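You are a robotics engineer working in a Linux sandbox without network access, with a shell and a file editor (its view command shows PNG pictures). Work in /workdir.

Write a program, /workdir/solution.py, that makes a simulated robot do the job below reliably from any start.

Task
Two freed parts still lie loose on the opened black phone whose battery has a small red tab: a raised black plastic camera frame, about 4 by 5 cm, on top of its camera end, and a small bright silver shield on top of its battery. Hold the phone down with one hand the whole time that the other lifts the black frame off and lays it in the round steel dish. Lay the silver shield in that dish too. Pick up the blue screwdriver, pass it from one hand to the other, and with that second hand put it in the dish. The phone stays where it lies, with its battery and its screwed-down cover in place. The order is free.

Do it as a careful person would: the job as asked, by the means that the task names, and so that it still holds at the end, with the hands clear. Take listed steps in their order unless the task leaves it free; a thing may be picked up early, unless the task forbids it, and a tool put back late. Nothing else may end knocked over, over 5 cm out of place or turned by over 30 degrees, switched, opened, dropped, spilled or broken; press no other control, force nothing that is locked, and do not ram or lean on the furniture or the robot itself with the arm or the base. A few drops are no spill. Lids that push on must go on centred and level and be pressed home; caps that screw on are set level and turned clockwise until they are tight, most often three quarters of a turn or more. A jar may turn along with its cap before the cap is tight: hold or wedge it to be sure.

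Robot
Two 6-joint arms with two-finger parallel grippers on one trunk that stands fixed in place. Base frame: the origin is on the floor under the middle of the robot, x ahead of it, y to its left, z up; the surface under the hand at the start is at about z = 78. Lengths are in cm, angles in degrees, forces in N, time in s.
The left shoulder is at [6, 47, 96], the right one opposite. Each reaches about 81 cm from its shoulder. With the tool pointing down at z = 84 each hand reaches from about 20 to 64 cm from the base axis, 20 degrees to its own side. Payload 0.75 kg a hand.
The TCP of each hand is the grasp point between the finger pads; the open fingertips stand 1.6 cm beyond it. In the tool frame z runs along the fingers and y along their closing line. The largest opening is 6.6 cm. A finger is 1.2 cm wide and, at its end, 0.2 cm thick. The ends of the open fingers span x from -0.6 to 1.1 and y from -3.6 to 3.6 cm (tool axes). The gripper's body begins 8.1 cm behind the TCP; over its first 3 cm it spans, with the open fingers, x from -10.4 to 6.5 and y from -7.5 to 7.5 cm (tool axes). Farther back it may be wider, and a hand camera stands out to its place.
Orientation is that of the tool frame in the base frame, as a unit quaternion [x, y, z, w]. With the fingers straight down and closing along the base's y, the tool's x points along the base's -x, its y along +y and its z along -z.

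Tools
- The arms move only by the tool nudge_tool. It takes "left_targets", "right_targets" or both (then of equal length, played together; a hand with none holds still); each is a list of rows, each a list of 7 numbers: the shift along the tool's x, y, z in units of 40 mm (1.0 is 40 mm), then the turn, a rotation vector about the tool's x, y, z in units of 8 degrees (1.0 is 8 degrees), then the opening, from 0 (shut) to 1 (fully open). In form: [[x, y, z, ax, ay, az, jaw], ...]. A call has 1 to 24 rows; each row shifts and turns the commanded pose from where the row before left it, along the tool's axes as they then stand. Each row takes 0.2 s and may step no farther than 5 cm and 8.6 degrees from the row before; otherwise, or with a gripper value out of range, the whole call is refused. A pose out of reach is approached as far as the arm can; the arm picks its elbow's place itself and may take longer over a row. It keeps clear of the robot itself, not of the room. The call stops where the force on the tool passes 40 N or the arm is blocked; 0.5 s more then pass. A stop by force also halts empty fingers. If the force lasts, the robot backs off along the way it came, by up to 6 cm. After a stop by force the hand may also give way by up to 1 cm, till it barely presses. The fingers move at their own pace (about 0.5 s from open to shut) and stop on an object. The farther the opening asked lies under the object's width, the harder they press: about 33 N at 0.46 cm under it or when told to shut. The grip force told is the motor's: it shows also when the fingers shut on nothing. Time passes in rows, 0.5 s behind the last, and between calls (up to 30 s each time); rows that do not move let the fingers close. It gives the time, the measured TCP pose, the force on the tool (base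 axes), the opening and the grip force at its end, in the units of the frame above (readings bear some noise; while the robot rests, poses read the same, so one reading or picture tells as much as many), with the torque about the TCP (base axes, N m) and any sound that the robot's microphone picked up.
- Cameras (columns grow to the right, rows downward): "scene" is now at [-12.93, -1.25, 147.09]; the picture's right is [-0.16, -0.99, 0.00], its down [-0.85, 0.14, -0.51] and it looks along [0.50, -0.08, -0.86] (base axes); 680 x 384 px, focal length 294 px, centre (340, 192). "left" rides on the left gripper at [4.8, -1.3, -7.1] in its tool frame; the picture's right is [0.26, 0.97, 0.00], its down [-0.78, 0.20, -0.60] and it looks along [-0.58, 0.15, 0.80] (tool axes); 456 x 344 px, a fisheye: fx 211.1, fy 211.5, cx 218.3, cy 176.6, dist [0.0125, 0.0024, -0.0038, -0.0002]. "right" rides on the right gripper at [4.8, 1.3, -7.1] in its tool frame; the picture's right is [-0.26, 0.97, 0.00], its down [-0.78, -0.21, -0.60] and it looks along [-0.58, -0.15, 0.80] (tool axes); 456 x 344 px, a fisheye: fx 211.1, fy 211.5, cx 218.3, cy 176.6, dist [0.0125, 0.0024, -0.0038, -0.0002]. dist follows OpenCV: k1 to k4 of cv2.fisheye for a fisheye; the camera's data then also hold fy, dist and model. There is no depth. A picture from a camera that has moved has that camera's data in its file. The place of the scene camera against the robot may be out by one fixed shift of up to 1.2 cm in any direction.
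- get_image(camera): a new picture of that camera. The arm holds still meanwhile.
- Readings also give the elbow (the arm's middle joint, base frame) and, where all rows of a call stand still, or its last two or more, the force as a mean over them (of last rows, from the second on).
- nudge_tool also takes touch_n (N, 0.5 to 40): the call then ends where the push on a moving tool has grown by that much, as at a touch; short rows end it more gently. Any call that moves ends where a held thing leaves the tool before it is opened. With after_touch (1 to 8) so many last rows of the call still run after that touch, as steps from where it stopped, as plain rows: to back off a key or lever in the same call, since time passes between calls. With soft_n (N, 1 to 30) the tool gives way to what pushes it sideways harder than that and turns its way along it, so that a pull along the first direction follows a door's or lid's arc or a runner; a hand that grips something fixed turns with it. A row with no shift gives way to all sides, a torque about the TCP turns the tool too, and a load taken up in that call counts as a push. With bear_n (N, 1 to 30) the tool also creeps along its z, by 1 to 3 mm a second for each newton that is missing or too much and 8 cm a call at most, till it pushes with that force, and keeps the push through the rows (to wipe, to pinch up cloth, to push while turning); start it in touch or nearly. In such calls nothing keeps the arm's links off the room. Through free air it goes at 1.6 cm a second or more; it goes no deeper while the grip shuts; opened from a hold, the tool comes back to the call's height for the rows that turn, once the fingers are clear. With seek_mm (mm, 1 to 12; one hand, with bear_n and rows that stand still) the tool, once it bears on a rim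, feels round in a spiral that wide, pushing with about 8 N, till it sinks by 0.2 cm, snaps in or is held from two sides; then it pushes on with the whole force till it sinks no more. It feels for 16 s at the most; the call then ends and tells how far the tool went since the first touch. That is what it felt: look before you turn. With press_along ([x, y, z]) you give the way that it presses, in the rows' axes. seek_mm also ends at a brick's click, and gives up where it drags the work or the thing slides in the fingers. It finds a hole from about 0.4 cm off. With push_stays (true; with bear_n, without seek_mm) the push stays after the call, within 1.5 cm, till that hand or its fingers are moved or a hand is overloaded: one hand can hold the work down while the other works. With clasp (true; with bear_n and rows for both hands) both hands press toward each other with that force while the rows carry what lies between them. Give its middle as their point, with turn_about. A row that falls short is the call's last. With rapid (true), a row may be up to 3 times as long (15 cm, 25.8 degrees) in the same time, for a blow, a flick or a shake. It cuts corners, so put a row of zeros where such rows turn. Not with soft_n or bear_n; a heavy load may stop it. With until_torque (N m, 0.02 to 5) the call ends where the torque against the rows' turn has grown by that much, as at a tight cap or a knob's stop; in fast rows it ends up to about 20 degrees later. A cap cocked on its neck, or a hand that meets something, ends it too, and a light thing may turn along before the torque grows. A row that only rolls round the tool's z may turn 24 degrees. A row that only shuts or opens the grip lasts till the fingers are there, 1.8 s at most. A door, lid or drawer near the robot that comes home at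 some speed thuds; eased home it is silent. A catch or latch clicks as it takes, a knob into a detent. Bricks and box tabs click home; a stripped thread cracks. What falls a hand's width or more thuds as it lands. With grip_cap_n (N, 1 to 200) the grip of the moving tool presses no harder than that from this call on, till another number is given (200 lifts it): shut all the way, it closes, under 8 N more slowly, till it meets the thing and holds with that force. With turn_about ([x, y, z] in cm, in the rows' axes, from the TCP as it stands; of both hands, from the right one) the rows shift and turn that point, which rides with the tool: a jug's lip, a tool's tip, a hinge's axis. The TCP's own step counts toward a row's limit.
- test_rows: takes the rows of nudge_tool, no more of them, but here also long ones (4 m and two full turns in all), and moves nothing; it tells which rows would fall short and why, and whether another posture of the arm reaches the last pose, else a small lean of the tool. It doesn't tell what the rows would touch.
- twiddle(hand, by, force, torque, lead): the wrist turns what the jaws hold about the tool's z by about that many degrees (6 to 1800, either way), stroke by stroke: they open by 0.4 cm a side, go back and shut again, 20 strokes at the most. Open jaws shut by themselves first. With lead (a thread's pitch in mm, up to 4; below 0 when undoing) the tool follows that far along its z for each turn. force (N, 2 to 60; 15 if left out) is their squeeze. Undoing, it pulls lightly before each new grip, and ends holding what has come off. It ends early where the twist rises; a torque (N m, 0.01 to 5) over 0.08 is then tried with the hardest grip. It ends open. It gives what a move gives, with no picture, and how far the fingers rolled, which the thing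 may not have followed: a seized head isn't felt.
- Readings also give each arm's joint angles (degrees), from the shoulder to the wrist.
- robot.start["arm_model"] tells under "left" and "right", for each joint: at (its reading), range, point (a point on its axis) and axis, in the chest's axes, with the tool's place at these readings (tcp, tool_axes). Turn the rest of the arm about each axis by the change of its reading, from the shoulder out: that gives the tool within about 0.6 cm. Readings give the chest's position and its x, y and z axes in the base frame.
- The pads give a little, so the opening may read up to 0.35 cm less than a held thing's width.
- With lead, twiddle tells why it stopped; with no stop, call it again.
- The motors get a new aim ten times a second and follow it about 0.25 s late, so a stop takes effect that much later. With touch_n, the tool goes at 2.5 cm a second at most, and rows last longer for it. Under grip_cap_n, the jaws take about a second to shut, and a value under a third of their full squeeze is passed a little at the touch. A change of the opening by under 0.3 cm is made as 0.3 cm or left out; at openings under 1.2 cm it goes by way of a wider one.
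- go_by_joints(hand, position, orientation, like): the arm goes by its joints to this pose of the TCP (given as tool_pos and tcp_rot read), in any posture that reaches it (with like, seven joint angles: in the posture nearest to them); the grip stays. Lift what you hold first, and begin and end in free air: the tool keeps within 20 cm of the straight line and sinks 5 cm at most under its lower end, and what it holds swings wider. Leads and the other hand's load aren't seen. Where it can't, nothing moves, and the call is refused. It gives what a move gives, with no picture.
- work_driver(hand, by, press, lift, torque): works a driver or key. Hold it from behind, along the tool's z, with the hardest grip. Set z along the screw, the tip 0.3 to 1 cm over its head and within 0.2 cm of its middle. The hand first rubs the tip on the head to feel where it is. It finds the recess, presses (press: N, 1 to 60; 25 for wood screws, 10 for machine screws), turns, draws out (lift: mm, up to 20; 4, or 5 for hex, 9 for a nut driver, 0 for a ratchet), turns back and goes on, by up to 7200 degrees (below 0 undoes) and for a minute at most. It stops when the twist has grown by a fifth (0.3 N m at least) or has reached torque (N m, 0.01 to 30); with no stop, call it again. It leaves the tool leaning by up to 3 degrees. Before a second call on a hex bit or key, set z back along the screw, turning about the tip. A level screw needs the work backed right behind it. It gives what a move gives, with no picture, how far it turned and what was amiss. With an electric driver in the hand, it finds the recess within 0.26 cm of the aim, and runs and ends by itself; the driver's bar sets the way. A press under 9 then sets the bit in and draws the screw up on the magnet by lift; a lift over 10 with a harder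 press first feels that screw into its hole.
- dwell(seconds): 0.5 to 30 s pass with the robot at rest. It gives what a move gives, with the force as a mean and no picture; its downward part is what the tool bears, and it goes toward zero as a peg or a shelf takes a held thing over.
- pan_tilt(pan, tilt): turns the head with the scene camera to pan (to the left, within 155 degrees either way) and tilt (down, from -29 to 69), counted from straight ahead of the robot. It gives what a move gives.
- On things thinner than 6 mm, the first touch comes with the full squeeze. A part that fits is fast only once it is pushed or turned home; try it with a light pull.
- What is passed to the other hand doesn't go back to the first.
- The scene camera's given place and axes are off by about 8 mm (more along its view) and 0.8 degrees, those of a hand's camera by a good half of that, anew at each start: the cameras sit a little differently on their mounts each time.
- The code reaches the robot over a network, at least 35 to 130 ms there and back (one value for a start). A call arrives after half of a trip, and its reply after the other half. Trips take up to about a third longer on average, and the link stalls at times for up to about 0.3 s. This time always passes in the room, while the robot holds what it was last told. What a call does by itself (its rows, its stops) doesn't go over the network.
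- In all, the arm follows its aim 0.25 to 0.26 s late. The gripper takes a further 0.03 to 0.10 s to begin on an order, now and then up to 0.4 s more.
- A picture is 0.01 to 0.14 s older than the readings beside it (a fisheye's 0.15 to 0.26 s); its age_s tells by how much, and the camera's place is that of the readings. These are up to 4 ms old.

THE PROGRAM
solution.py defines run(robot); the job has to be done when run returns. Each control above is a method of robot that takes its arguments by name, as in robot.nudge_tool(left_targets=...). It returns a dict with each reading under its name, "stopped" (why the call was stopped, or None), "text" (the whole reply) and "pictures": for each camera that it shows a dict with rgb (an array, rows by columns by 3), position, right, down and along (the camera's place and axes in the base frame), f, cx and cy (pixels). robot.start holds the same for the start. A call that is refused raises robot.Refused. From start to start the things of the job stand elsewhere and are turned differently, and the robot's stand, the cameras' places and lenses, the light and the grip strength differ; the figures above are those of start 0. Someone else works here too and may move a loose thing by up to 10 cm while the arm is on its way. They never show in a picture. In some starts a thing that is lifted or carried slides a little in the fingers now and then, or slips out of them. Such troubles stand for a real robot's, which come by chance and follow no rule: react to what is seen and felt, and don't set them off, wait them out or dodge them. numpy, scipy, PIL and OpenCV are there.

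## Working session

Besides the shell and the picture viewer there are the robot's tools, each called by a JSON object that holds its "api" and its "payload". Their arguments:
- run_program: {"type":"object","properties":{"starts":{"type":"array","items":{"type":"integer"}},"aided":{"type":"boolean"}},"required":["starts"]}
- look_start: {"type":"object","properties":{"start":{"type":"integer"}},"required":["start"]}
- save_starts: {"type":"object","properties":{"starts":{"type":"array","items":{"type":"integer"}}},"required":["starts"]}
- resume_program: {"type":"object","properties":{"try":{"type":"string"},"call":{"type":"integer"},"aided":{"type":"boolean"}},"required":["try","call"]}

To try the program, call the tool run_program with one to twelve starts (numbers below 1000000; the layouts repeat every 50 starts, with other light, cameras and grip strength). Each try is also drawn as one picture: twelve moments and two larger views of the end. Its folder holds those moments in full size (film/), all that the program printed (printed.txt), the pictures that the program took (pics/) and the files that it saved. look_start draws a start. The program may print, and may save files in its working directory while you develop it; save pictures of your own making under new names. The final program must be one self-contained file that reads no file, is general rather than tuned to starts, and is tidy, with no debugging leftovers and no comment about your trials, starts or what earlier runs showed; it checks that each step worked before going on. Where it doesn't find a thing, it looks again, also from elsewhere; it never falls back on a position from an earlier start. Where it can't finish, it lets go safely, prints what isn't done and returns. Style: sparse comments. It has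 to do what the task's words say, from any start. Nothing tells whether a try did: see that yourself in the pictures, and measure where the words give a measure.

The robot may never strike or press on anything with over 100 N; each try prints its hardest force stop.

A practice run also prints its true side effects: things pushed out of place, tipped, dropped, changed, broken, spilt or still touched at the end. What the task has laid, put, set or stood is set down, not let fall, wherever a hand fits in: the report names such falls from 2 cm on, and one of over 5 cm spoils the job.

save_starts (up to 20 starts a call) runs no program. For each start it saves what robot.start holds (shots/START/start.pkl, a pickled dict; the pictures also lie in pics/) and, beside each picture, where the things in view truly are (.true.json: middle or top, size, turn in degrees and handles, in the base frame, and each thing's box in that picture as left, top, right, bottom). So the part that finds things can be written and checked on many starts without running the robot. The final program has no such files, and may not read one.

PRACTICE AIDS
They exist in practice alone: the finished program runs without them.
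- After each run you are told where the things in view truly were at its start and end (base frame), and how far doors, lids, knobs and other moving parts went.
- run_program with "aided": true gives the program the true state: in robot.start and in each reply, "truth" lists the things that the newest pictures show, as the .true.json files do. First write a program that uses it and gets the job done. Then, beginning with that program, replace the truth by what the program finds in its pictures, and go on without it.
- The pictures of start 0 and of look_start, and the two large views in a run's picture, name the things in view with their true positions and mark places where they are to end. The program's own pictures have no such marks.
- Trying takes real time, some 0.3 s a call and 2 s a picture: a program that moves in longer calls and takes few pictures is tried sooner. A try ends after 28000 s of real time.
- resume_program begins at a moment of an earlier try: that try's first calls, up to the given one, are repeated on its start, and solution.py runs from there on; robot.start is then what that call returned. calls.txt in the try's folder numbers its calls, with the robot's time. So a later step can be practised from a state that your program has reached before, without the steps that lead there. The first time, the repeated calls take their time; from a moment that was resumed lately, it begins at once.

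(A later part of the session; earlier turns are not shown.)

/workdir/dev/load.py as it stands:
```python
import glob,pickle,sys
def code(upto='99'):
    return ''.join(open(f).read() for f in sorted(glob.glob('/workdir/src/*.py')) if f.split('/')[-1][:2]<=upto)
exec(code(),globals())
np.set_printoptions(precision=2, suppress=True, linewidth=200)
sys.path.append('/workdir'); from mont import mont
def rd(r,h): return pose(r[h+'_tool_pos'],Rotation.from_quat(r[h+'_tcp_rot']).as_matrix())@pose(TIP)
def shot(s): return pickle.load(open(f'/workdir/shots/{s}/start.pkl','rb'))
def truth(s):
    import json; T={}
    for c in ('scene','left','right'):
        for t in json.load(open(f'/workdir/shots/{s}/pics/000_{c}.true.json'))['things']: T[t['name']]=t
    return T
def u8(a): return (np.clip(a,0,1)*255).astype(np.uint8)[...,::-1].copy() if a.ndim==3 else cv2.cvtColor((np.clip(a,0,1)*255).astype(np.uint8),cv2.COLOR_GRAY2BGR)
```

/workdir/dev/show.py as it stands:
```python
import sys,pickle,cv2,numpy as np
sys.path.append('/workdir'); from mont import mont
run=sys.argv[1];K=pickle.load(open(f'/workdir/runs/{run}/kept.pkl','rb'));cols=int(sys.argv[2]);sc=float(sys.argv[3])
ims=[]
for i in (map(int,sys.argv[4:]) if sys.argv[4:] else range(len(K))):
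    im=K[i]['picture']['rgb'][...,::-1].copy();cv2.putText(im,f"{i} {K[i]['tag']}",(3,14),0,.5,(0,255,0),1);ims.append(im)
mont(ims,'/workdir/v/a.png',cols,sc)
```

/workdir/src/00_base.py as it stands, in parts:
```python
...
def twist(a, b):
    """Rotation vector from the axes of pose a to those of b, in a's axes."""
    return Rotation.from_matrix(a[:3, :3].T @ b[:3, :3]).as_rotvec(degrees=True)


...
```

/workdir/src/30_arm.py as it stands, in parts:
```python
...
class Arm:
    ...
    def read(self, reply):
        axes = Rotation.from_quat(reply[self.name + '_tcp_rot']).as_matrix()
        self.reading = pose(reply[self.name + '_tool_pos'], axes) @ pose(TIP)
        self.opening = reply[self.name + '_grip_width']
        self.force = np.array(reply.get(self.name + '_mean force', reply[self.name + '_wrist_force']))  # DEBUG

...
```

{"api": "run_program", "payload": {"starts": [8], "aided": true}}

```text
start 8: the program ran to its end; ended at 550 s after 357 calls; force stops 0; side effects: camera bezel tipped; camera bezel was dropped, not set down; camera frame was let fall 5 cm into its place; picture: runs/022_start8/film.png
truly, at the start (base frame, cm): opened phone middle [36.0, 10.0, 78.4], turned -90.0 degrees; camera frame middle [40.9, 9.5, 78.9], turned -90.0 degrees; steel parts dish middle [57.4, 8.7, 80.1], turned -92.0 degrees; shield can middle [34.5, 10.0, 78.8], turned -90.0 degrees; blue screwdriver middle [43.5, -12.4, 78.5], turned -55.0 degrees; phone battery middle [35.1, 10.0, 78.5], turned -90.0 degrees; board cover middle [41.1, 10.0, 78.6], turned -90.0 degrees; small plastic cup middle [70.5, -11.0, 80.0], turned -90.0 degrees
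truly, at the end (base frame, cm): opened phone middle [36.2, 8.7, 78.4], turned -90.0 degrees; camera frame middle [68.1, 10.3, 78.2], turned 35.0 degrees; steel parts dish middle [57.0, 9.0, 80.1], turned -90.0 degrees; shield can middle [60.6, 11.4, 78.5], turned 111.0 degrees; blue screwdriver middle [58.6, 6.3, 80.8], turned 149.0 degrees; phone battery middle [35.3, 8.7, 78.5], turned -90.0 degrees; board cover middle [41.3, 8.7, 78.6], turned -90.0 degrees
truly, parts that move: phone power button slides from 0 (shut) to 1 (open) mm: -0 at the start, -0 to -0 on the way, -0 at the end; charger switch turns from -9 (shut) to 9 (open) degrees: -9 at the start, -9 to -9 on the way, -9 at the end; heater knob turns from 0 (shut) to 120 (open) degrees: 0 at the start, 0 to 0 on the way, 0 at the end
black frame: the left hand lost sight of the phone or the dish
black frame: the left hand lost sight of the phone or the dish
black frame: the left hand lost sight of the phone or the dish
black frame: the left hand lost sight of the phone or the dish
black frame: the left hand lost sight of the phone or the dish
black frame: the left hand lost sight of the phone or the dish
black frame: the left hand lost sight of the phone or the dish
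black frame: the left hand lost sight of the phone or the dish
black frame: the left hand lost sight of the phone or the dish
black frame: the left hand lost sight of the phone or the dish
black frame: the left hand lost sight of the phone or the dish
black frame: the left hand lost sight of the phone or the dish
silver shield: the black frame slipped out of the left hand
silver shield: the silver shield slipped out of the left hand
silver shield: the silver shield slipped out of the left hand
silver shield: the silver shield slipped out of the left hand
silver shield: the silver shield slipped out of the left hand
silver shield: neither hand can take the silver shield where it lies
silver shield: neither hand can take the silver shield where it lies
silver shield: the silver shield is no longer where it was
silver shield: the silver shield is no longer where it was
silver shield: neither hand can take the silver shield where it lies
silver shield: the silver shield is no longer where it was
silver shield: neither hand can take the silver shield where it lies
not done
```

```bash
cd /workdir && cut -c1-230 runs/022_start8/log.txt | head -110
```

```text
  0 mount left 0.94
  0 mount right 0.98
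  1 move left to [ 28.  30. 100.] off [0.   0.12 0.14] 0.8 F [10.98 -9.51  4.75] w 6.6 effort 0.02
  2 move right to [ 28. -30. 100.] off [-0.16 -0.09  0.37] 1.2 F [8.99 8.18 4.34] w 6.6 effort 0.02
  4 pic 0 scene
  4 survey [39.  11.5 78.7] 1.0 0.8453241586685181 [61.25 10.25 82.3 ] 0.7944318056106567
  5 jaw left 6.6 6.6
  6 move left to [44.66 10.38 85.  ] off [-0.1   0.06  0.04] 0.2 F [-17.29  17.06  -1.4 ] w 6.6 effort 0.08
  8 pic 1 left
  8 phone quality 0.97
  8 fix left shift [ 0.    0.   -0.33] [-3.55 -1.79  1.18] slip [ 0.    0.   -0.33] at [ 8.87 -0.01  6.02] phone [35.7  10.27]
  8 search black frame [40.79  9.87 78.7 ] score 1.79
  8 track black frame [40.78  9.9  78.9 ] -1 up [0. 0.] score 1.57 ERR [0.18 0.13 0.  ] yaw -1 (tilt 0)
  9 move left to [56.33 10.2  85.  ] off [-0.07 -0.02 -0.21] 0.5 F [ 2.74 -2.25  5.74] w 6.6 effort 0.0
 11 pic 2 left
 11 dish quality 0.86 0.68 dz 0.13 [-0.54  1.18  0.31]
 11 fix left slip [ 0.   0.  -0.2] dish [57.43  9.9  82.3 ]
 11 hold right [-6.13 -1.92  0.24] [ 61  30 -10] [ 71.82  54.55  68.34 -27.46  31.59  28.45]
 12 jaw right 6.6 6.6
 13 move right to [29.6   8.24 84.94] off [ 0.05 -0.02 -0.03] 0.6 F [ -3.98 -13.87   2.6 ] w 6.6 effort 0.01
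 15 pic 3 right
 15 phone quality 0.92
 15 fix right shift [ 0.    0.06 -0.05] [-0.55 -0.49 -3.49] slip [ 0.    0.06 -0.05] at [-6.07 -1.86  6.15] phone [35.7  10.27]
 16 move right to [29.6   8.24 81.44] off [ 0.17 -0.07 -0.06] 0.4 F [1.4  3.17 5.06] w 6.6 effort 0.01
 18 pic 4 right
 18 phone quality 0.9
 18 fix right shift [0.01 0.09 0.01] [0.29 0.07 0.05] slip [ 0.01  0.15 -0.04] at [-5.97 -1.92  2.64] phone [35.7  10.27]
 19 jaw right 0 0.1
 20 move right to [29.6   8.24 80.14] off [ 0.14 -0.11 -0.15] 0.7 F [-0.61  0.98  5.32] w 0.1 effort 0.03
 21 move right to [29.6   8.24 78.99] off [ 0.09 -0.03  0.01] 0.1 F [1.16 3.38 5.8 ] w 0.1 effort 0.07
 22 press right [0.1  0.02 0.02] F [-0.9 -4.8  8.3]
 23 bear right [29.73  8.26 78.96] [0.57 0.89 9.11]
 23 grasp left black frame 1.2 Grasp(x=0, yaw=0, pitch=5, width=4.0, opening=5.8, way_out=array([0., 0., 1.]))
 24 move left to [41.11  9.89 84.73] off [-0.16  0.1  -0.51] 0.7 F [ 14.65 -14.4   -5.17] w 5.85 effort 0.04
 26 pic 5 left
 26 phone quality 0.95
 26 fix left shift [-0.16 -0.29  0.03] [-0.39 -1.99 -0.02] slip [-0.16 -0.29 -0.17] at [ 5.07 -0.65  5.56] phone [35.7  10.27]
 26 track black frame [40.78  9.83 78.9 ] 1 up [0. 0.] score 3.4 ERR [0.18 0.06 0.  ] yaw 1 (tilt 0)
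 27 move left to [41.11  9.84 81.23] off [ 0.06 -0.01  0.02] 0.1 F [ 1.47 -1.8   5.5 ] w 5.85 effort 0.04
 29 pic 6 left
 29 phone quality 0.95
 29 fix left shift [-0.1   0.06 -0.07] [ 0.17 -0.03  0.36] slip [-0.26 -0.23 -0.24] at [ 5.36 -0.45  2.44] phone [35.7  10.27]
 29 track black frame [40.78  9.83 78.9 ] 1 up [0. 0.] score 4.14 ERR [0.18 0.06 0.  ] yaw 1 (tilt 0)
 30 move left to [41.11  9.84 80.03] off [ 0.04  0.08 -0.04] 0.2 F [ 2.55 -2.09  6.11] w 5.85 effort 0.04
 32 pic 7 left
 32 phone quality 0.94
 32 fix left shift [ 0.01 -0.02 -0.04] [-0.7   0.17 -0.03] slip [-0.25 -0.25 -0.28] at [ 5.45 -0.45  1.22] phone [35.7  10.27]
 32 track black frame [40.78  9.9  78.9 ] 1 up [0. 0.] score 4.33 ERR [0.18 0.13 0.  ] yaw 1 (tilt 0)
 33 move left to [41.11  9.91 79.83] off [-0.01  0.07 -0.29] 0.4 F [ 12.98 -13.94  -3.74] w 5.85 effort 0.04
 34 move left to [41.11  9.91 78.78] off [ 0.09 -0.06  0.04] 0.2 F [ 2.65 -1.79  5.86] w 5.85 effort 0.04
 35 press left [ 0.06 -0.03 -0.07] F [ 7.6 -8.3  9.8]
 37 pic 8 left
 39 jaw left 0 3.95
 40 move left to [41.29 10.2  84.65] off [ 0.   -0.02 -0.45] 0.4 F [-0.67  1.27 -9.74] w 3.95 effort 0.04
 40 lay 1.1 [-36  25   0] [-1.62  1.17 79.3 ] [-35.8   58.38  57.69   0.    38.93   0.  ]
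 41 move left to [56.18 10.8  84.71] off [ 0.03 -0.09  0.11] 0.2 F [-17.48  11.11   1.72] w 3.95 effort 0.07
 43 pic 9 left
 43 dish quality 0.8 0.3 dz -0.45 [-1.86  9.81  0.86]
 43 fix left slip [-0.25 -0.25 -0.72] dish [70.53 16.37 82.3 ]
 43 lay 2.5 [-35  40   0] [-0.82  0.58 79.91] [-22.93  71.22  36.72 -14.52  33.59  21.78]
 44 move left to [70.1  16.68 85.43] off [-0.1  -0.01 -0.26] 0.5 F [-23.52   8.22   3.47] w 3.95 effort 0.66
 46 pic 10 left
 46 dish quality 0.42 0.21 dz -2.69 [-1.63 -5.55  1.41]
 46 TROUBLE the left hand lost sight of the phone or the dish
 47 lay 2.5 [-35  40   0] [-0.82  0.58 79.91] [-22.93  71.22  36.72 -14.52  33.59  21.78]
 48 move left to [70.1  16.68 85.43] off [-0.09 -0.04 -0.27] 0.5 F [20.51 -7.16 -2.55] w 3.95 effort 0.66
 50 pic 11 left
 50 dish quality 0.41 0.2 dz -2.7 [-2.09 -5.38  1.8 ]
 50 TROUBLE the left hand lost sight of the phone or the dish
 51 lay 2.5 [-35  40   0] [-0.82  0.58 79.91] [-22.93  71.22  36.72 -14.52  33.59  21.78]
 52 move left to [70.1  16.68 85.43] off [-0.07  0.03 -0.4 ] 0.6 F [23.09 -6.8  -3.44] w 3.95 effort 0.66
 54 pic 12 left
 54 dish quality 0.42 0.21 dz -1.51 [-1.31 -2.69  1.12]
 54 TROUBLE the left hand lost sight of the phone or the dish
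 55 lay 2.5 [-35  40   0] [-0.82  0.58 79.91] [-22.93  71.22  36.72 -14.52  33.59  21.78]
 56 move left to [70.1  16.68 85.43] off [-0.16 -0.02 -0.4 ] 0.5 F [-16.41   5.06   1.67] w 3.95 effort 0.66
 58 pic 13 left
 58 dish quality 0.42 0.2 dz -1.26 [-1.12 -2.07  0.95]
 58 TROUBLE the left hand lost sight of the phone or the dish
 59 lay 2.5 [-35  40   0] [-0.82  0.58 79.91] [-22.93  71.22  36.72 -14.52  33.59  21.78]
 60 move left to [70.1  16.68 85.43] off [-0.03 -0.07 -0.22] 0.4 F [-5.53  1.98 -4.76] w 3.95 effort 0.66
 62 pic 14 left
 62 dish quality 0.42 0.19 dz -1.7 [-1.24 -2.26  1.04]
 62 TROUBLE the left hand lost sight of the phone or the dish
 63 lay 2.5 [-35  40   0] [-0.82  0.58 79.91] [-22.93  71.22  36.72 -14.52  33.59  21.78]
 64 move left to [70.1  16.68 85.43] off [-0.11 -0.04 -0.2 ] 0.6 F [11.61 -4.55 -4.23] w 3.95 effort 0.66
 66 pic 15 left
 66 dish quality 0.42 0.19 dz -1.72 [-1.35 -2.53  1.16]
 66 TROUBLE the left hand lost sight of the phone or the dish
 67 lay 2.5 [-35  40   0] [-0.82  0.58 79.91] [-22.93  71.22  36.72 -14.52  33.59  21.78]
 68 move left to [70.1  16.68 85.43] off [-0.11  0.08 -0.29] 0.9 F [24.42 -7.67 -2.99] w 3.95 effort 0.66
 70 pic 16 left
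 70 dish quality 0.42 0.23 dz -2.71 [-3.37 -5.64  2.85]
 70 TROUBLE the left hand lost sight of the phone or the dish
 71 lay 2.5 [-35  40   0] [-0.82  0.58 79.91] [-22.93  71.22  36.72 -14.52  33.59  21.78]
 72 move left to [70.1  16.68 85.43] off [-0.03 -0.1  -0.22] 0.6 F [-24.66   7.96   2.47] w 3.95 effort 0.66
 74 pic 17 left
 74 dish quality 0.43 0.19 dz -2.81 [-1.14 -5.93  1.03]
 74 TROUBLE the left hand lost sight of the phone or the dish
 75 lay 2.5 [-35  40   0] [-0.82  0.58 79.91] [-22.93  71.22  36.72 -14.52  33.59  21.78]
 76 move left to [70.1  16.68 85.43] off [-0.02 -0.03 -0.48] 0.7 F [24.44 -8.13 -3.52] w 3.95 effort 0.66
 78 pic 18 left
 78 dish quality 0.4 0.2 dz -1.44 [-1.42 -2.65  1.22]
 78 TROUBLE the left hand lost sight of the phone or the dish
 79 lay 2.5 [-35  40   0] [-0.82  0.58 79.91] [-22.93  71.22  36.72 -14.52  33.59  21.78]
 80 move left to [70.1  16.68 85.43] off [-0.1   0.01 -0.5 ] 0.3 F [19.5  -6.6  -4.21] w 3.95 effort 0.66
 82 pic 19 left
 82 dish quality 0.41 0.21 dz -1.27 [-1.27 -2.36  1.07]
 82 TROUBLE the left hand lost sight of the phone or the dish
 83 lay 2.5 [-35  40   0] [-0.82  0.58 79.91] [-22.93  71.22  36.72 -14.52  33.59  21.78]
```

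```bash
cd /workdir && rm -f v/a.png && python3 dev/show.py 022_start8 4 0.8 1 2 3 4 5 6 7 8 9 10 11 12
```

```text
(no output)
```

View /workdir/v/a.png

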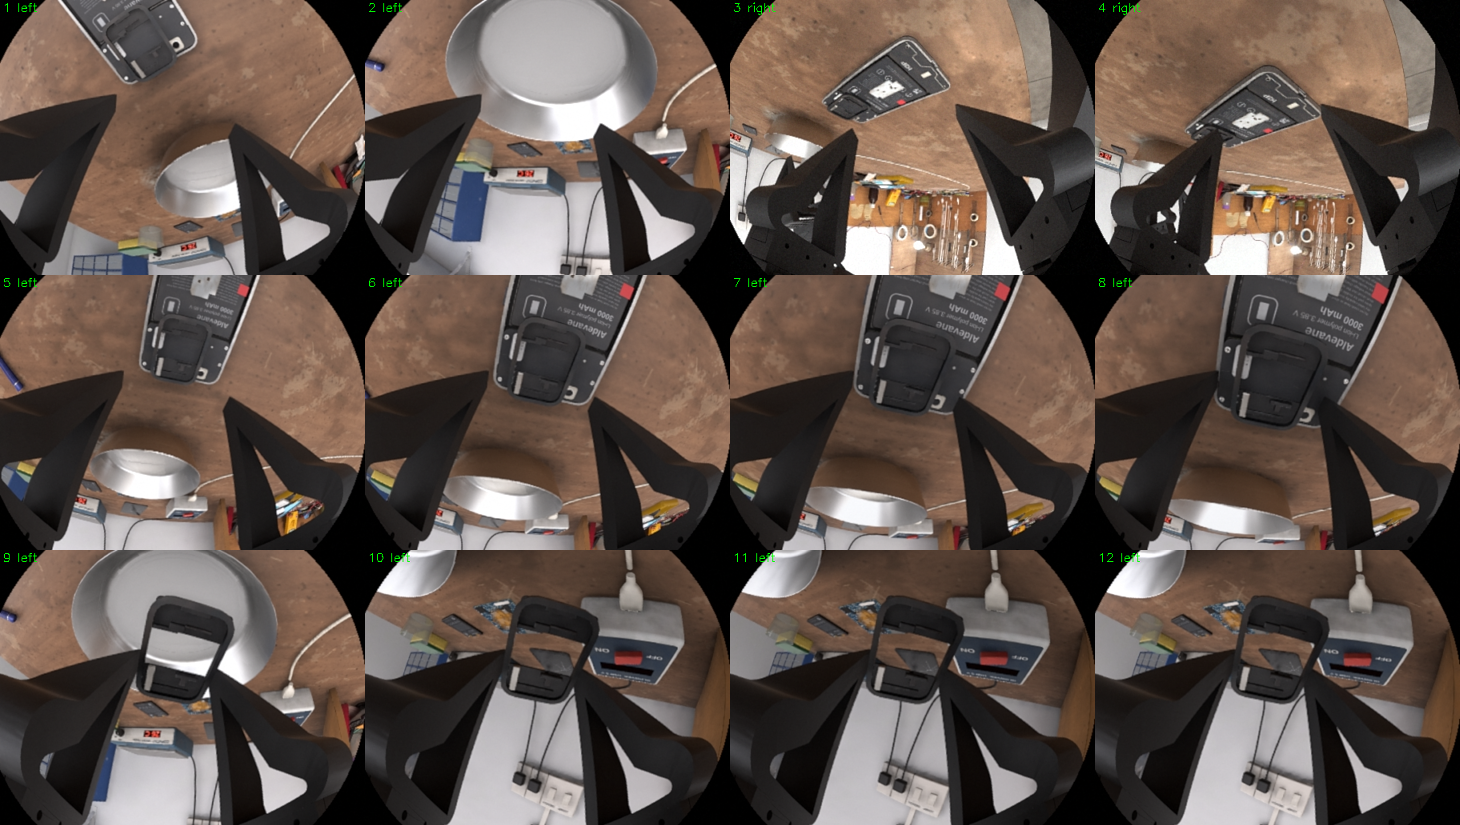

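```bash
cd /workdir && grep -n "TROUBLE" runs/022_start8/log.txt | sed -n '12,30p' | cut -c1-100; awk '$1>=88 && $1<=150' runs/022_start8/log.txt | grep -v " move \| pic \|quality" | cut -c1-200 | head -70
```

```text
119: 90 TROUBLE the left hand lost sight of the phone or the dish
150:112 TROUBLE the black frame slipped out of the left hand
184:136 TROUBLE the silver shield slipped out of the left hand
206:158 TROUBLE the silver shield slipped out of the left hand
228:180 TROUBLE the silver shield slipped out of the left hand
253:204 TROUBLE the silver shield slipped out of the left hand
271:214 TROUBLE neither hand can take the silver shield where it lies
296:228 TROUBLE neither hand can take the silver shield where it lies
311:237 TROUBLE the silver shield is no longer where it was
335:251 TROUBLE the silver shield is no longer where it was
354:262 TROUBLE neither hand can take the silver shield where it lies
379:277 TROUBLE the silver shield is no longer where it was
398:288 TROUBLE neither hand can take the silver shield where it lies
 90 TROUBLE the left hand lost sight of the phone or the dish
 93 jaw left 6.6 6.55
 96 fix left shift [-0.07  0.16  0.42] [  0.23 -10.47  -0.61] slip [-0.33 -0.09 -0.3 ] at [2.5  0.59 6.67] phone [35.7  10.27]
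 96 search silver shield [34.26 10.25 78.7 ] score 3.05
 96 track silver shield [34.26 10.2  78.75] 1 up [0. 0.] score 3.85 ERR [ 0.06 -0.07 -0.05] yaw 2 (tilt 0)
 96 grasp left silver shield 3.3 Grasp(x=0.7, yaw=0, pitch=0, width=1.8, opening=3.6, way_out=array([0., 0., 1.]))
 99 fix left shift [ 0.24 -0.14 -0.11] [-1.96 -0.51 -0.59] slip [-0.09 -0.23 -0.42] at [-0.46 -0.13  6.01] phone [35.7  10.27]
 99 track silver shield [34.26 10.2  78.75] 2 up [0. 0.] score 3.63 ERR [ 0.06 -0.07 -0.05] yaw 3 (tilt 0)
102 fix left shift [-0.12  0.07 -0.01] [0.61 0.2  0.41] slip [-0.21 -0.16 -0.42] at [-0.8   0.06  2.63] phone [35.7  10.27]
102 track silver shield [34.26 10.2  78.75] 1 up [0. 0.] score 3.41 ERR [ 0.06 -0.07 -0.05] yaw 2 (tilt 0)
105 fix left shift [ 0.01  0.01 -0.  ] [-0.11  0.13  0.24] slip [-0.21 -0.15 -0.43] at [-0.75 -0.11  1.37] phone [35.7  10.27]
105 track silver shield [34.26 10.2  78.75] 2 up [0. 0.] score 3.41 ERR [ 0.06 -0.07 -0.05] yaw 3 (tilt 0)
108 press left [ 0.03  0.06 -0.07] F [ 5.3 -5.  11.6]
109 press left [ 0.04  0.06 -0.08] F [ 3.4 -3.3 14.8]
112 TROUBLE the black frame slipped out of the left hand
115 jaw left 6.6 6.6
118 fix left shift [-0.04  0.61  0.03] [ 0.12 -1.04 -0.31] slip [-0.24  0.46 -0.4 ] at [-0.96 -0.27  6.28] phone [35.7  10.27]
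118 search silver shield [34.11 10.95 78.7 ] score 3.32
118 track silver shield [34.1  10.95 78.75] 2 up [0. 0.] score 4.0 ERR [-0.   -0.11 -0.05] yaw 1 (tilt 0)
118 grasp left silver shield 3.6 Grasp(x=0.7, yaw=0, pitch=0, width=1.8, opening=3.6, way_out=array([0., 0., 1.]))
121 fix left shift [-0.   -0.04  0.01] [-0.79  0.28 -0.05] slip [-0.25  0.42 -0.39] at [-0.88  0.83  5.8 ] phone [35.7  10.27]
121 track silver shield [34.1  10.95 78.75] 3 up [0. 0.] score 4.01 ERR [-0.   -0.11 -0.05] yaw 2 (tilt 0)
124 fix left shift [-0.1  -0.01  0.02] [0.21 0.21 0.27] slip [-0.35  0.41 -0.37] at [-0.98  1.01  2.62] phone [35.7  10.27]
124 track silver shield [34.1  10.95 78.75] 4 up [0. 0.] score 3.77 ERR [-0.   -0.11 -0.05] yaw 3 (tilt 0)
127 fix left shift [-0.01  0.   -0.02] [-0.1   0.08  0.12] slip [-0.36  0.42 -0.4 ] at [-0.79  0.78  1.48] phone [35.7  10.27]
127 track silver shield [34.1  10.95 78.75] 3 up [0. 0.] score 3.66 ERR [-0.   -0.11 -0.05] yaw 2 (tilt 0)
130 press left [ 0.01  0.11 -0.05] F [-0.1  0.6 10.6]
134 jaw left 0 1.75
135 lay 3.3 [-25  45   0] [-1.36  0.64 79.8 ] [-25.38  66.84  47.53  -0.    20.63   0.  ]
136    [call 136] nudge_tool stopped in row 12 (left hand): the held thing left the tool; the commanded pose is now the measured one
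136 TROUBLE the silver shield slipped out of the left hand
138 jaw left 6.6 6.6
141 search silver shield [57.15 12.13 78.7 ] score 2.98
141 track silver shield [57.39 11.78 78.05] 52 up [0. 0.] score 3.93 ERR [ 0.5  -0.59 -0.45] yaw 182 (tilt 180)
141 grasp left silver shield 6.5 Grasp(x=0, yaw=270, pitch=30, width=3.6, opening=5.4, way_out=array([0., 0., 1.]))
144 track silver shield [57.7  12.17 78.05] 51 up [0. 0.] score 3.63 ERR [ 0.8  -0.2  -0.45] yaw 181 (tilt 180)
147 track silver shield [57.75 12.13 78.05] 52 up [0. 0.] score 3.44 ERR [ 0.85 -0.24 -0.45] yaw 182 (tilt 180)
150 track silver shield [57.75 12.13 78.05] 53 up [0. 0.] score 3.13 ERR [ 0.85 -0.24 -0.45] yaw 183 (tilt 180)
```

```bash
cd /workdir && awk '/survey driver/{f=1} f' runs/022_start8/log.txt | cut -c1-220
```

```text
291 survey driver [ 48.06 -10.52  78.7 ] 4.197009086608887 ERR [6.31 1.06 0.2 ] yaw -4 (tilt 1)
292 jaw right 6.6 6.55
293 move right to [ 46.55 -11.83  85.  ] off [-0.1  -0.01  0.09] 0.6 F [-15.61 -13.51  -0.8 ] w 6.55 effort 0.08
295 pic 67 right
295 search blue screwdriver [ 44.61 -11.27  78.7 ] score 5.08
295 track blue screwdriver [ 44.65 -11.23  78.5 ] -144 up [0. 0.] score 7.75 ERR [ 0.48 -1.25 -0.  ] yaw 181 (tilt 1)
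295 grasp right blue screwdriver 1.9 Grasp(x=2.35, yaw=180, pitch=0, width=0.95, opening=2.75, way_out=array([0., 0., 1.]))
296 move right to [ 42.75 -12.61  84.  ] off [-0.25 -0.03 -0.88] 0.8 F [15.71 14.13 -3.17] w 2.75 effort 0.0
298 pic 68 right
298 track blue screwdriver [ 44.61 -11.18  78.5 ] -144 up [0. 0.] score 7.49 ERR [ 0.44 -1.2  -0.  ] yaw 181 (tilt 1)
299 move right to [ 42.71 -12.56  80.5 ] off [0.06 0.07 0.24] 0.3 F [2.17 2.47 4.8 ] w 2.75 effort 0.0
301 pic 69 right
301 track blue screwdriver [ 44.65 -11.23  78.5 ] -144 up [0. 0.] score 7.43 ERR [ 0.48 -1.25 -0.  ] yaw 181 (tilt 1)
302 move right to [ 42.75 -12.61  79.3 ] off [-0.06 -0.02  0.13] 0.4 F [-4.52 -3.69  4.2 ] w 2.75 effort 0.0
304 pic 70 right
304 track blue screwdriver [ 44.61 -11.18  78.5 ] -144 up [0. 0.] score 7.48 ERR [ 0.44 -1.2  -0.  ] yaw 181 (tilt 1)
305 move right to [ 42.71 -12.56  79.1 ] off [0.05 0.08 0.05] 0.4 F [3.4  3.03 4.71] w 2.75 effort 0.0
306 move right to [ 42.71 -12.56  78.05] off [0.07 0.15 0.34] 0.6 F [2.63 2.03 5.11] w 2.75 effort 0.0
307 press right [-0.12  0.   -0.18] F [-0.5 -1.   4.3]
308 press right [-0.18 -0.05 -0.34] F [4.8 3.4 9. ]
310 pic 71 right
312 jaw right 0 0.8
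313 move right to [ 42.14 -12.23  83.63] off [-0.39 -0.51 -0.73] 1.4 F [-0.85 -0.72 -8.55] w 0.8 effort 0.0
313 meeting [32.7   2.27 87.  ] [120   0 -45] [-60  35 -45] [-2.48 -0.74 -0.  ] [ 0.57 -0.82 -0.  ]
314 move right to [34.46  0.37 86.4 ] off [-0.03 -0.27 -0.72] 1.1 F [ 5.96 15.3  -6.39] w 0.8 effort 0.1
315 jaw left 4 3.98
316 move left to [32.5   9.47 89.64] off [0.46 0.08 0.07] 0.5 F [ 2.53 -0.08  5.66] w 3.98 effort 0.07
318 pic 72 left
318 driver from left moved [0.75 2.84 0.24] [-0.   -0.95  3.69] quality 0.89 in hand [-4.35 -0.52  6.14] ERR [ 2.02 -1.37  1.81] yaw 187 (tilt 46)
319 move left to [33.61  7.44 89.84] off [0.41 0.08 0.19] 0.9 F [-11.28   9.09   3.82] w 3.98 effort 0.15
320 move left to [33.61  7.44 89.84] off [0.24 0.12 0.06] 0.6 F [ 1.58 -0.99  5.2 ] w 3.98 effort 0.15
321 move left to [33.61  7.44 89.84] off [ 0.32  0.11 -0.05] 0.6 F [11.75 -6.34 -7.11] w 3.98 effort 0.15
323 pic 73 left
323 driver from left moved [ 0.08  0.13 -0.1 ] [ 0.    0.63 -0.1 ] quality 0.87 in hand [-2.4  -0.18  4.9 ] ERR [ 2.31 -1.35  1.73] yaw 188 (tilt 46)
324 move left to [33.42  5.79 88.84] off [0.29 0.03 0.02] 1.0 F [-11.12   9.76   4.25] w 3.98 effort 0.17
325 move left to [33.42  5.79 88.84] off [ 0.25 -0.11  0.1 ] 0.6 F [-10.83   7.19   4.02] w 3.98 effort 0.17
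326 move left to [33.42  5.79 88.84] off [ 0.08  0.   -0.06] 0.4 F [11.04 -7.46 -5.83] w 3.98 effort 0.17
328 pic 74 left
328 driver from left moved [0.1  0.12 0.  ] [-0.   -0.42 -0.54] quality 0.87 in hand [-2.57 -0.07  2.77] ERR [ 2.42 -1.39  1.72] yaw 187 (tilt 46)
329 move left to [33.22  4.12 87.87] off [0.3  0.05 0.02] 0.5 F [-10.95  10.07   4.34] w 3.98 effort 0.19
330 move left to [33.22  4.12 87.87] off [0.11 0.08 0.02] 0.3 F [ 9.64 -7.81 -5.92] w 3.98 effort 0.19
332 pic 75 left
332 driver from left moved [ 0.1  -0.11  0.  ] [-0.   -0.31 -0.37] quality 0.8 in hand [-2.44 -0.05  1.08] ERR [ 2.4  -1.53  1.65] yaw 187 (tilt 46)
333 move left to [33.23  4.   87.8 ] off [0.25 0.05 0.01] 0.4 F [-11.95   8.93   3.44] w 3.98 effort 0.18
334 move left to [33.23  4.   87.8 ] off [ 0.18  0.02 -0.07] 0.5 F [-0.89  0.02  4.76] w 3.98 effort 0.18
336 jaw left 0 0.9
337 jaw right 3 3.0
338 move right to [31.17 -1.56 89.64] off [ 0.15 -0.17 -0.29] 0.8 F [ 5.45 13.89 -5.92] w 3.0 effort 0.0
340 move right to [ 28. -30. 100.] off [-0.13 -0.06  0.2 ] 0.6 F [7.25 7.12 0.88] w 3.0 effort 0.03
340 lay 0.9 [-37  30   0] [ 1.09 -2.7  79.42] [-38.57  59.37  58.04   1.36  32.6   -2.41]
341 move left to [55.82  7.61 84.47] off [ 0.16 -0.01 -0.05] 0.4 F [-11.4    9.17   2.65] w 0.9 effort 0.05
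343 pic 76 left
343 dish quality 0.81 0.47 dz 0.06 [ 0.84 -0.48 -0.49]
343 fix left slip [-0.36  0.42 -0.18] dish [56.77 10.48 82.3 ]
345 pic 77 left
345 driver from left moved [ 0.04  0.02 -0.14] [ 0.   -0.74 -0.21] quality 0.8 in hand [-2.39  0.01  0.84] ERR [ 0.97 -0.26 -0.54] yaw -68 (tilt 92)
345 lay 0.9 [-36  30 -15] [ 1.15 -2.68 79.41] [-32.14  58.39  61.43 -27.75  33.2   19.31]
346 move left to [55.82  9.17 81.45] off [-0.04 -0.07  0.15] 0.4 F [ 4.42 -3.21  6.37] w 0.9 effort 0.0
348 pic 78 left
348 dish quality 0.8 0.43 dz -0.46 [-0.63  1.79 -0.19]
348 fix left slip [-0.36  0.42 -0.64] dish [57.1  10.27 82.3 ]
349 move left to [56.16  8.96 80.25] off [0.06 0.01 0.03] 0.2 F [ 3.28 -2.18  5.95] w 0.9 effort 0.01
350 move left to [56.16  8.96 78.85] off [ 0.06 -0.01  0.08] 0.1 F [ 3.75 -2.72  6.24] w 0.9 effort 0.01
352 pic 79 left
353 jaw left 1.6 1.57
354 move left to [56.28  8.96 84.82] off [-0.17  0.12 -0.96] 0.8 F [-1.58  0.99 -9.51] w 1.6 effort 0.0
356 pic 80 left
356 dish quality 0.91 0.52 dz -0.11 [-0.08  0.05  0.03]
356 fix left slip [-0.36  0.42 -0.75] dish [57.04 10.28 82.3 ]
356 track blue screwdriver [57.77  8.12 79.31] -31 up [0.13 0.  ] score 5.41 ERR [ 0.35 -0.21 -1.3 ] yaw 89 (tilt 90)
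357 move left to [ 28.  30. 100.] off [-0.25 -0.06  0.22] 0.5 F [12.6  -7.55  2.77] w 1.6 effort 0.02
```

```bash
cd /workdir && rm -f v/a.png && python3 dev/show.py 022_start8 4 1 67 68 70 71 72 73 74 75 76 78 79 80
```

```text
(no output)
```

View /workdir/v/a.png

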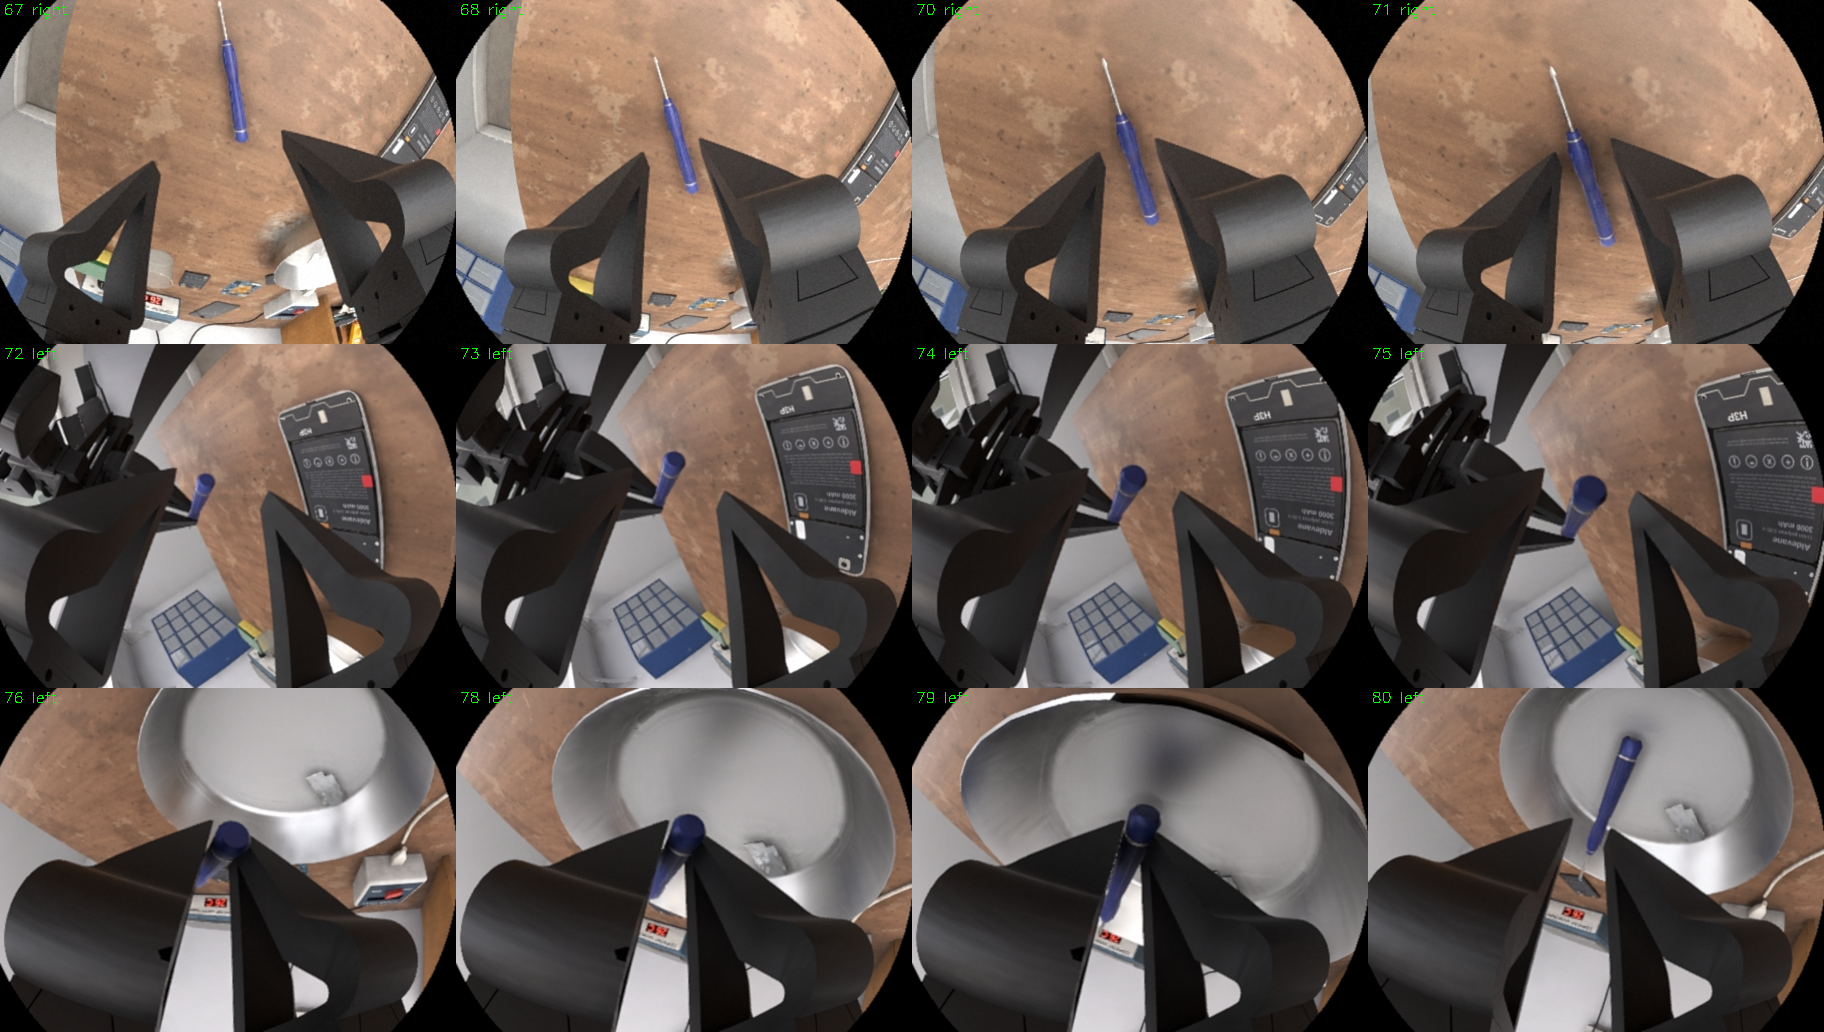

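```bash
cd /workdir && cat > dev/h6.py <<'E'
exec(open('/workdir/dev/load.py').read())
K=pickle.load(open('runs/022_start8/kept.pkl','rb'))
for i in (66,67,71,72,73,75,76,80):
    k=K[i];t=k['truth'];print(i,k['tag'],t['blue screwdriver'],t['opened phone']['centre'],k.get('pose',np.eye(4))[:3,3],k.get('reading',np.eye(4))[:3,3], twist(k['reading'],k['pose']) if 'pose' in k else '')
E
python3 dev/h6.py;  awk '$1>=130 && $1<=137' runs/022_start8/log.txt | cut -c1-200
```

```text
66 scene {'name': 'blue screwdriver', 'centre': [43.5, -12.4, 78.5], 'size': [1.1, 11.2, 1.1], 'yaw': -55.0, 'tilt': 1, 'foot_top_z': [77.8, 79.1]} [36.2, 8.7, 78.4] [0. 0. 0.] [0. 0. 0.] 
67 right {'name': 'blue screwdriver', 'centre': [43.5, -12.4, 78.5], 'size': [1.1, 11.2, 1.1], 'yaw': -55.0, 'tilt': 1, 'foot_top_z': [77.8, 79.1]} [36.2, 8.7, 78.4] [ 46.47 -11.82  85.1 ] [ 46.46 -11.98  85.47] [-0.33  1.01 -3.54]
71 right {'name': 'blue screwdriver', 'centre': [43.5, -12.4, 78.5], 'size': [1.1, 11.2, 1.1], 'yaw': -55.0, 'tilt': 1, 'foot_top_z': [77.8, 79.1]} [36.2, 8.7, 78.4] [ 42.54 -12.62  77.66] [ 42.53 -12.77  78.03] [-0.23  1.03 -3.55]
72 left {'name': 'blue screwdriver', 'centre': [33.9, 0.9, 86.7], 'size': [1.1, 11.2, 1.1], 'yaw': 24.0, 'tilt': 46, 'foot_top_z': [85.6, 87.8]} [36.2, 8.7, 78.4] [32.95  9.56 89.68] [33.31  9.15 89.92] [-3.87 -0.77  4.27]
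73 left {'name': 'blue screwdriver', 'centre': [33.8, 0.9, 86.8], 'size': [1.1, 11.2, 1.1], 'yaw': 24.0, 'tilt': 46, 'foot_top_z': [85.7, 87.9]} [36.2, 8.7, 78.4] [33.92  7.56 89.79] [34.28  7.14 90.04] [-3.81 -0.71  4.53]
75 left {'name': 'blue screwdriver', 'centre': [33.8, 0.9, 86.9], 'size': [1.1, 11.2, 1.1], 'yaw': 24.0, 'tilt': 46, 'foot_top_z': [85.9, 88.0]} [36.2, 8.7, 78.4] [33.31  4.21 87.9 ] [33.67  3.79 88.14] [-3.83 -0.71  4.46]
76 left {'name': 'blue screwdriver', 'centre': [58.4, 4.0, 85.4], 'size': [1.1, 11.2, 1.1], 'yaw': -59.0, 'tilt': 92, 'foot_top_z': [84.3, 86.6]} [36.2, 8.7, 78.4] [55.99  7.59 84.41] [56.35  7.17 84.66] [-3.9  -1.01  3.8 ]
80 left {'name': 'blue screwdriver', 'centre': [58.6, 6.3, 80.8], 'size': [1.1, 11.2, 1.1], 'yaw': 149.0, 'tilt': 90, 'foot_top_z': [78.3, 83.3]} [36.2, 8.7, 78.4] [56.14  9.06 83.94] [56.5   8.64 84.57] [-3.49 -0.12  3.48]
130 press left [ 0.01  0.11 -0.05] F [-0.1  0.6 10.6]
132 pic 31 left
134 jaw left 0 1.75
135 move left to [34.79 11.21 84.61] off [-0.09  0.12 -0.2 ] 0.4 F [ -0.38   1.93 -10.09] w 1.75 effort 0.04
135 lay 3.3 [-25  45   0] [-1.36  0.64 79.8 ] [-25.38  66.84  47.53  -0.    20.63   0.  ]
136    [call 136] nudge_tool stopped in row 12 (left hand): the held thing left the tool; the commanded pose is now the measured one
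136 TROUBLE the silver shield slipped out of the left hand
```

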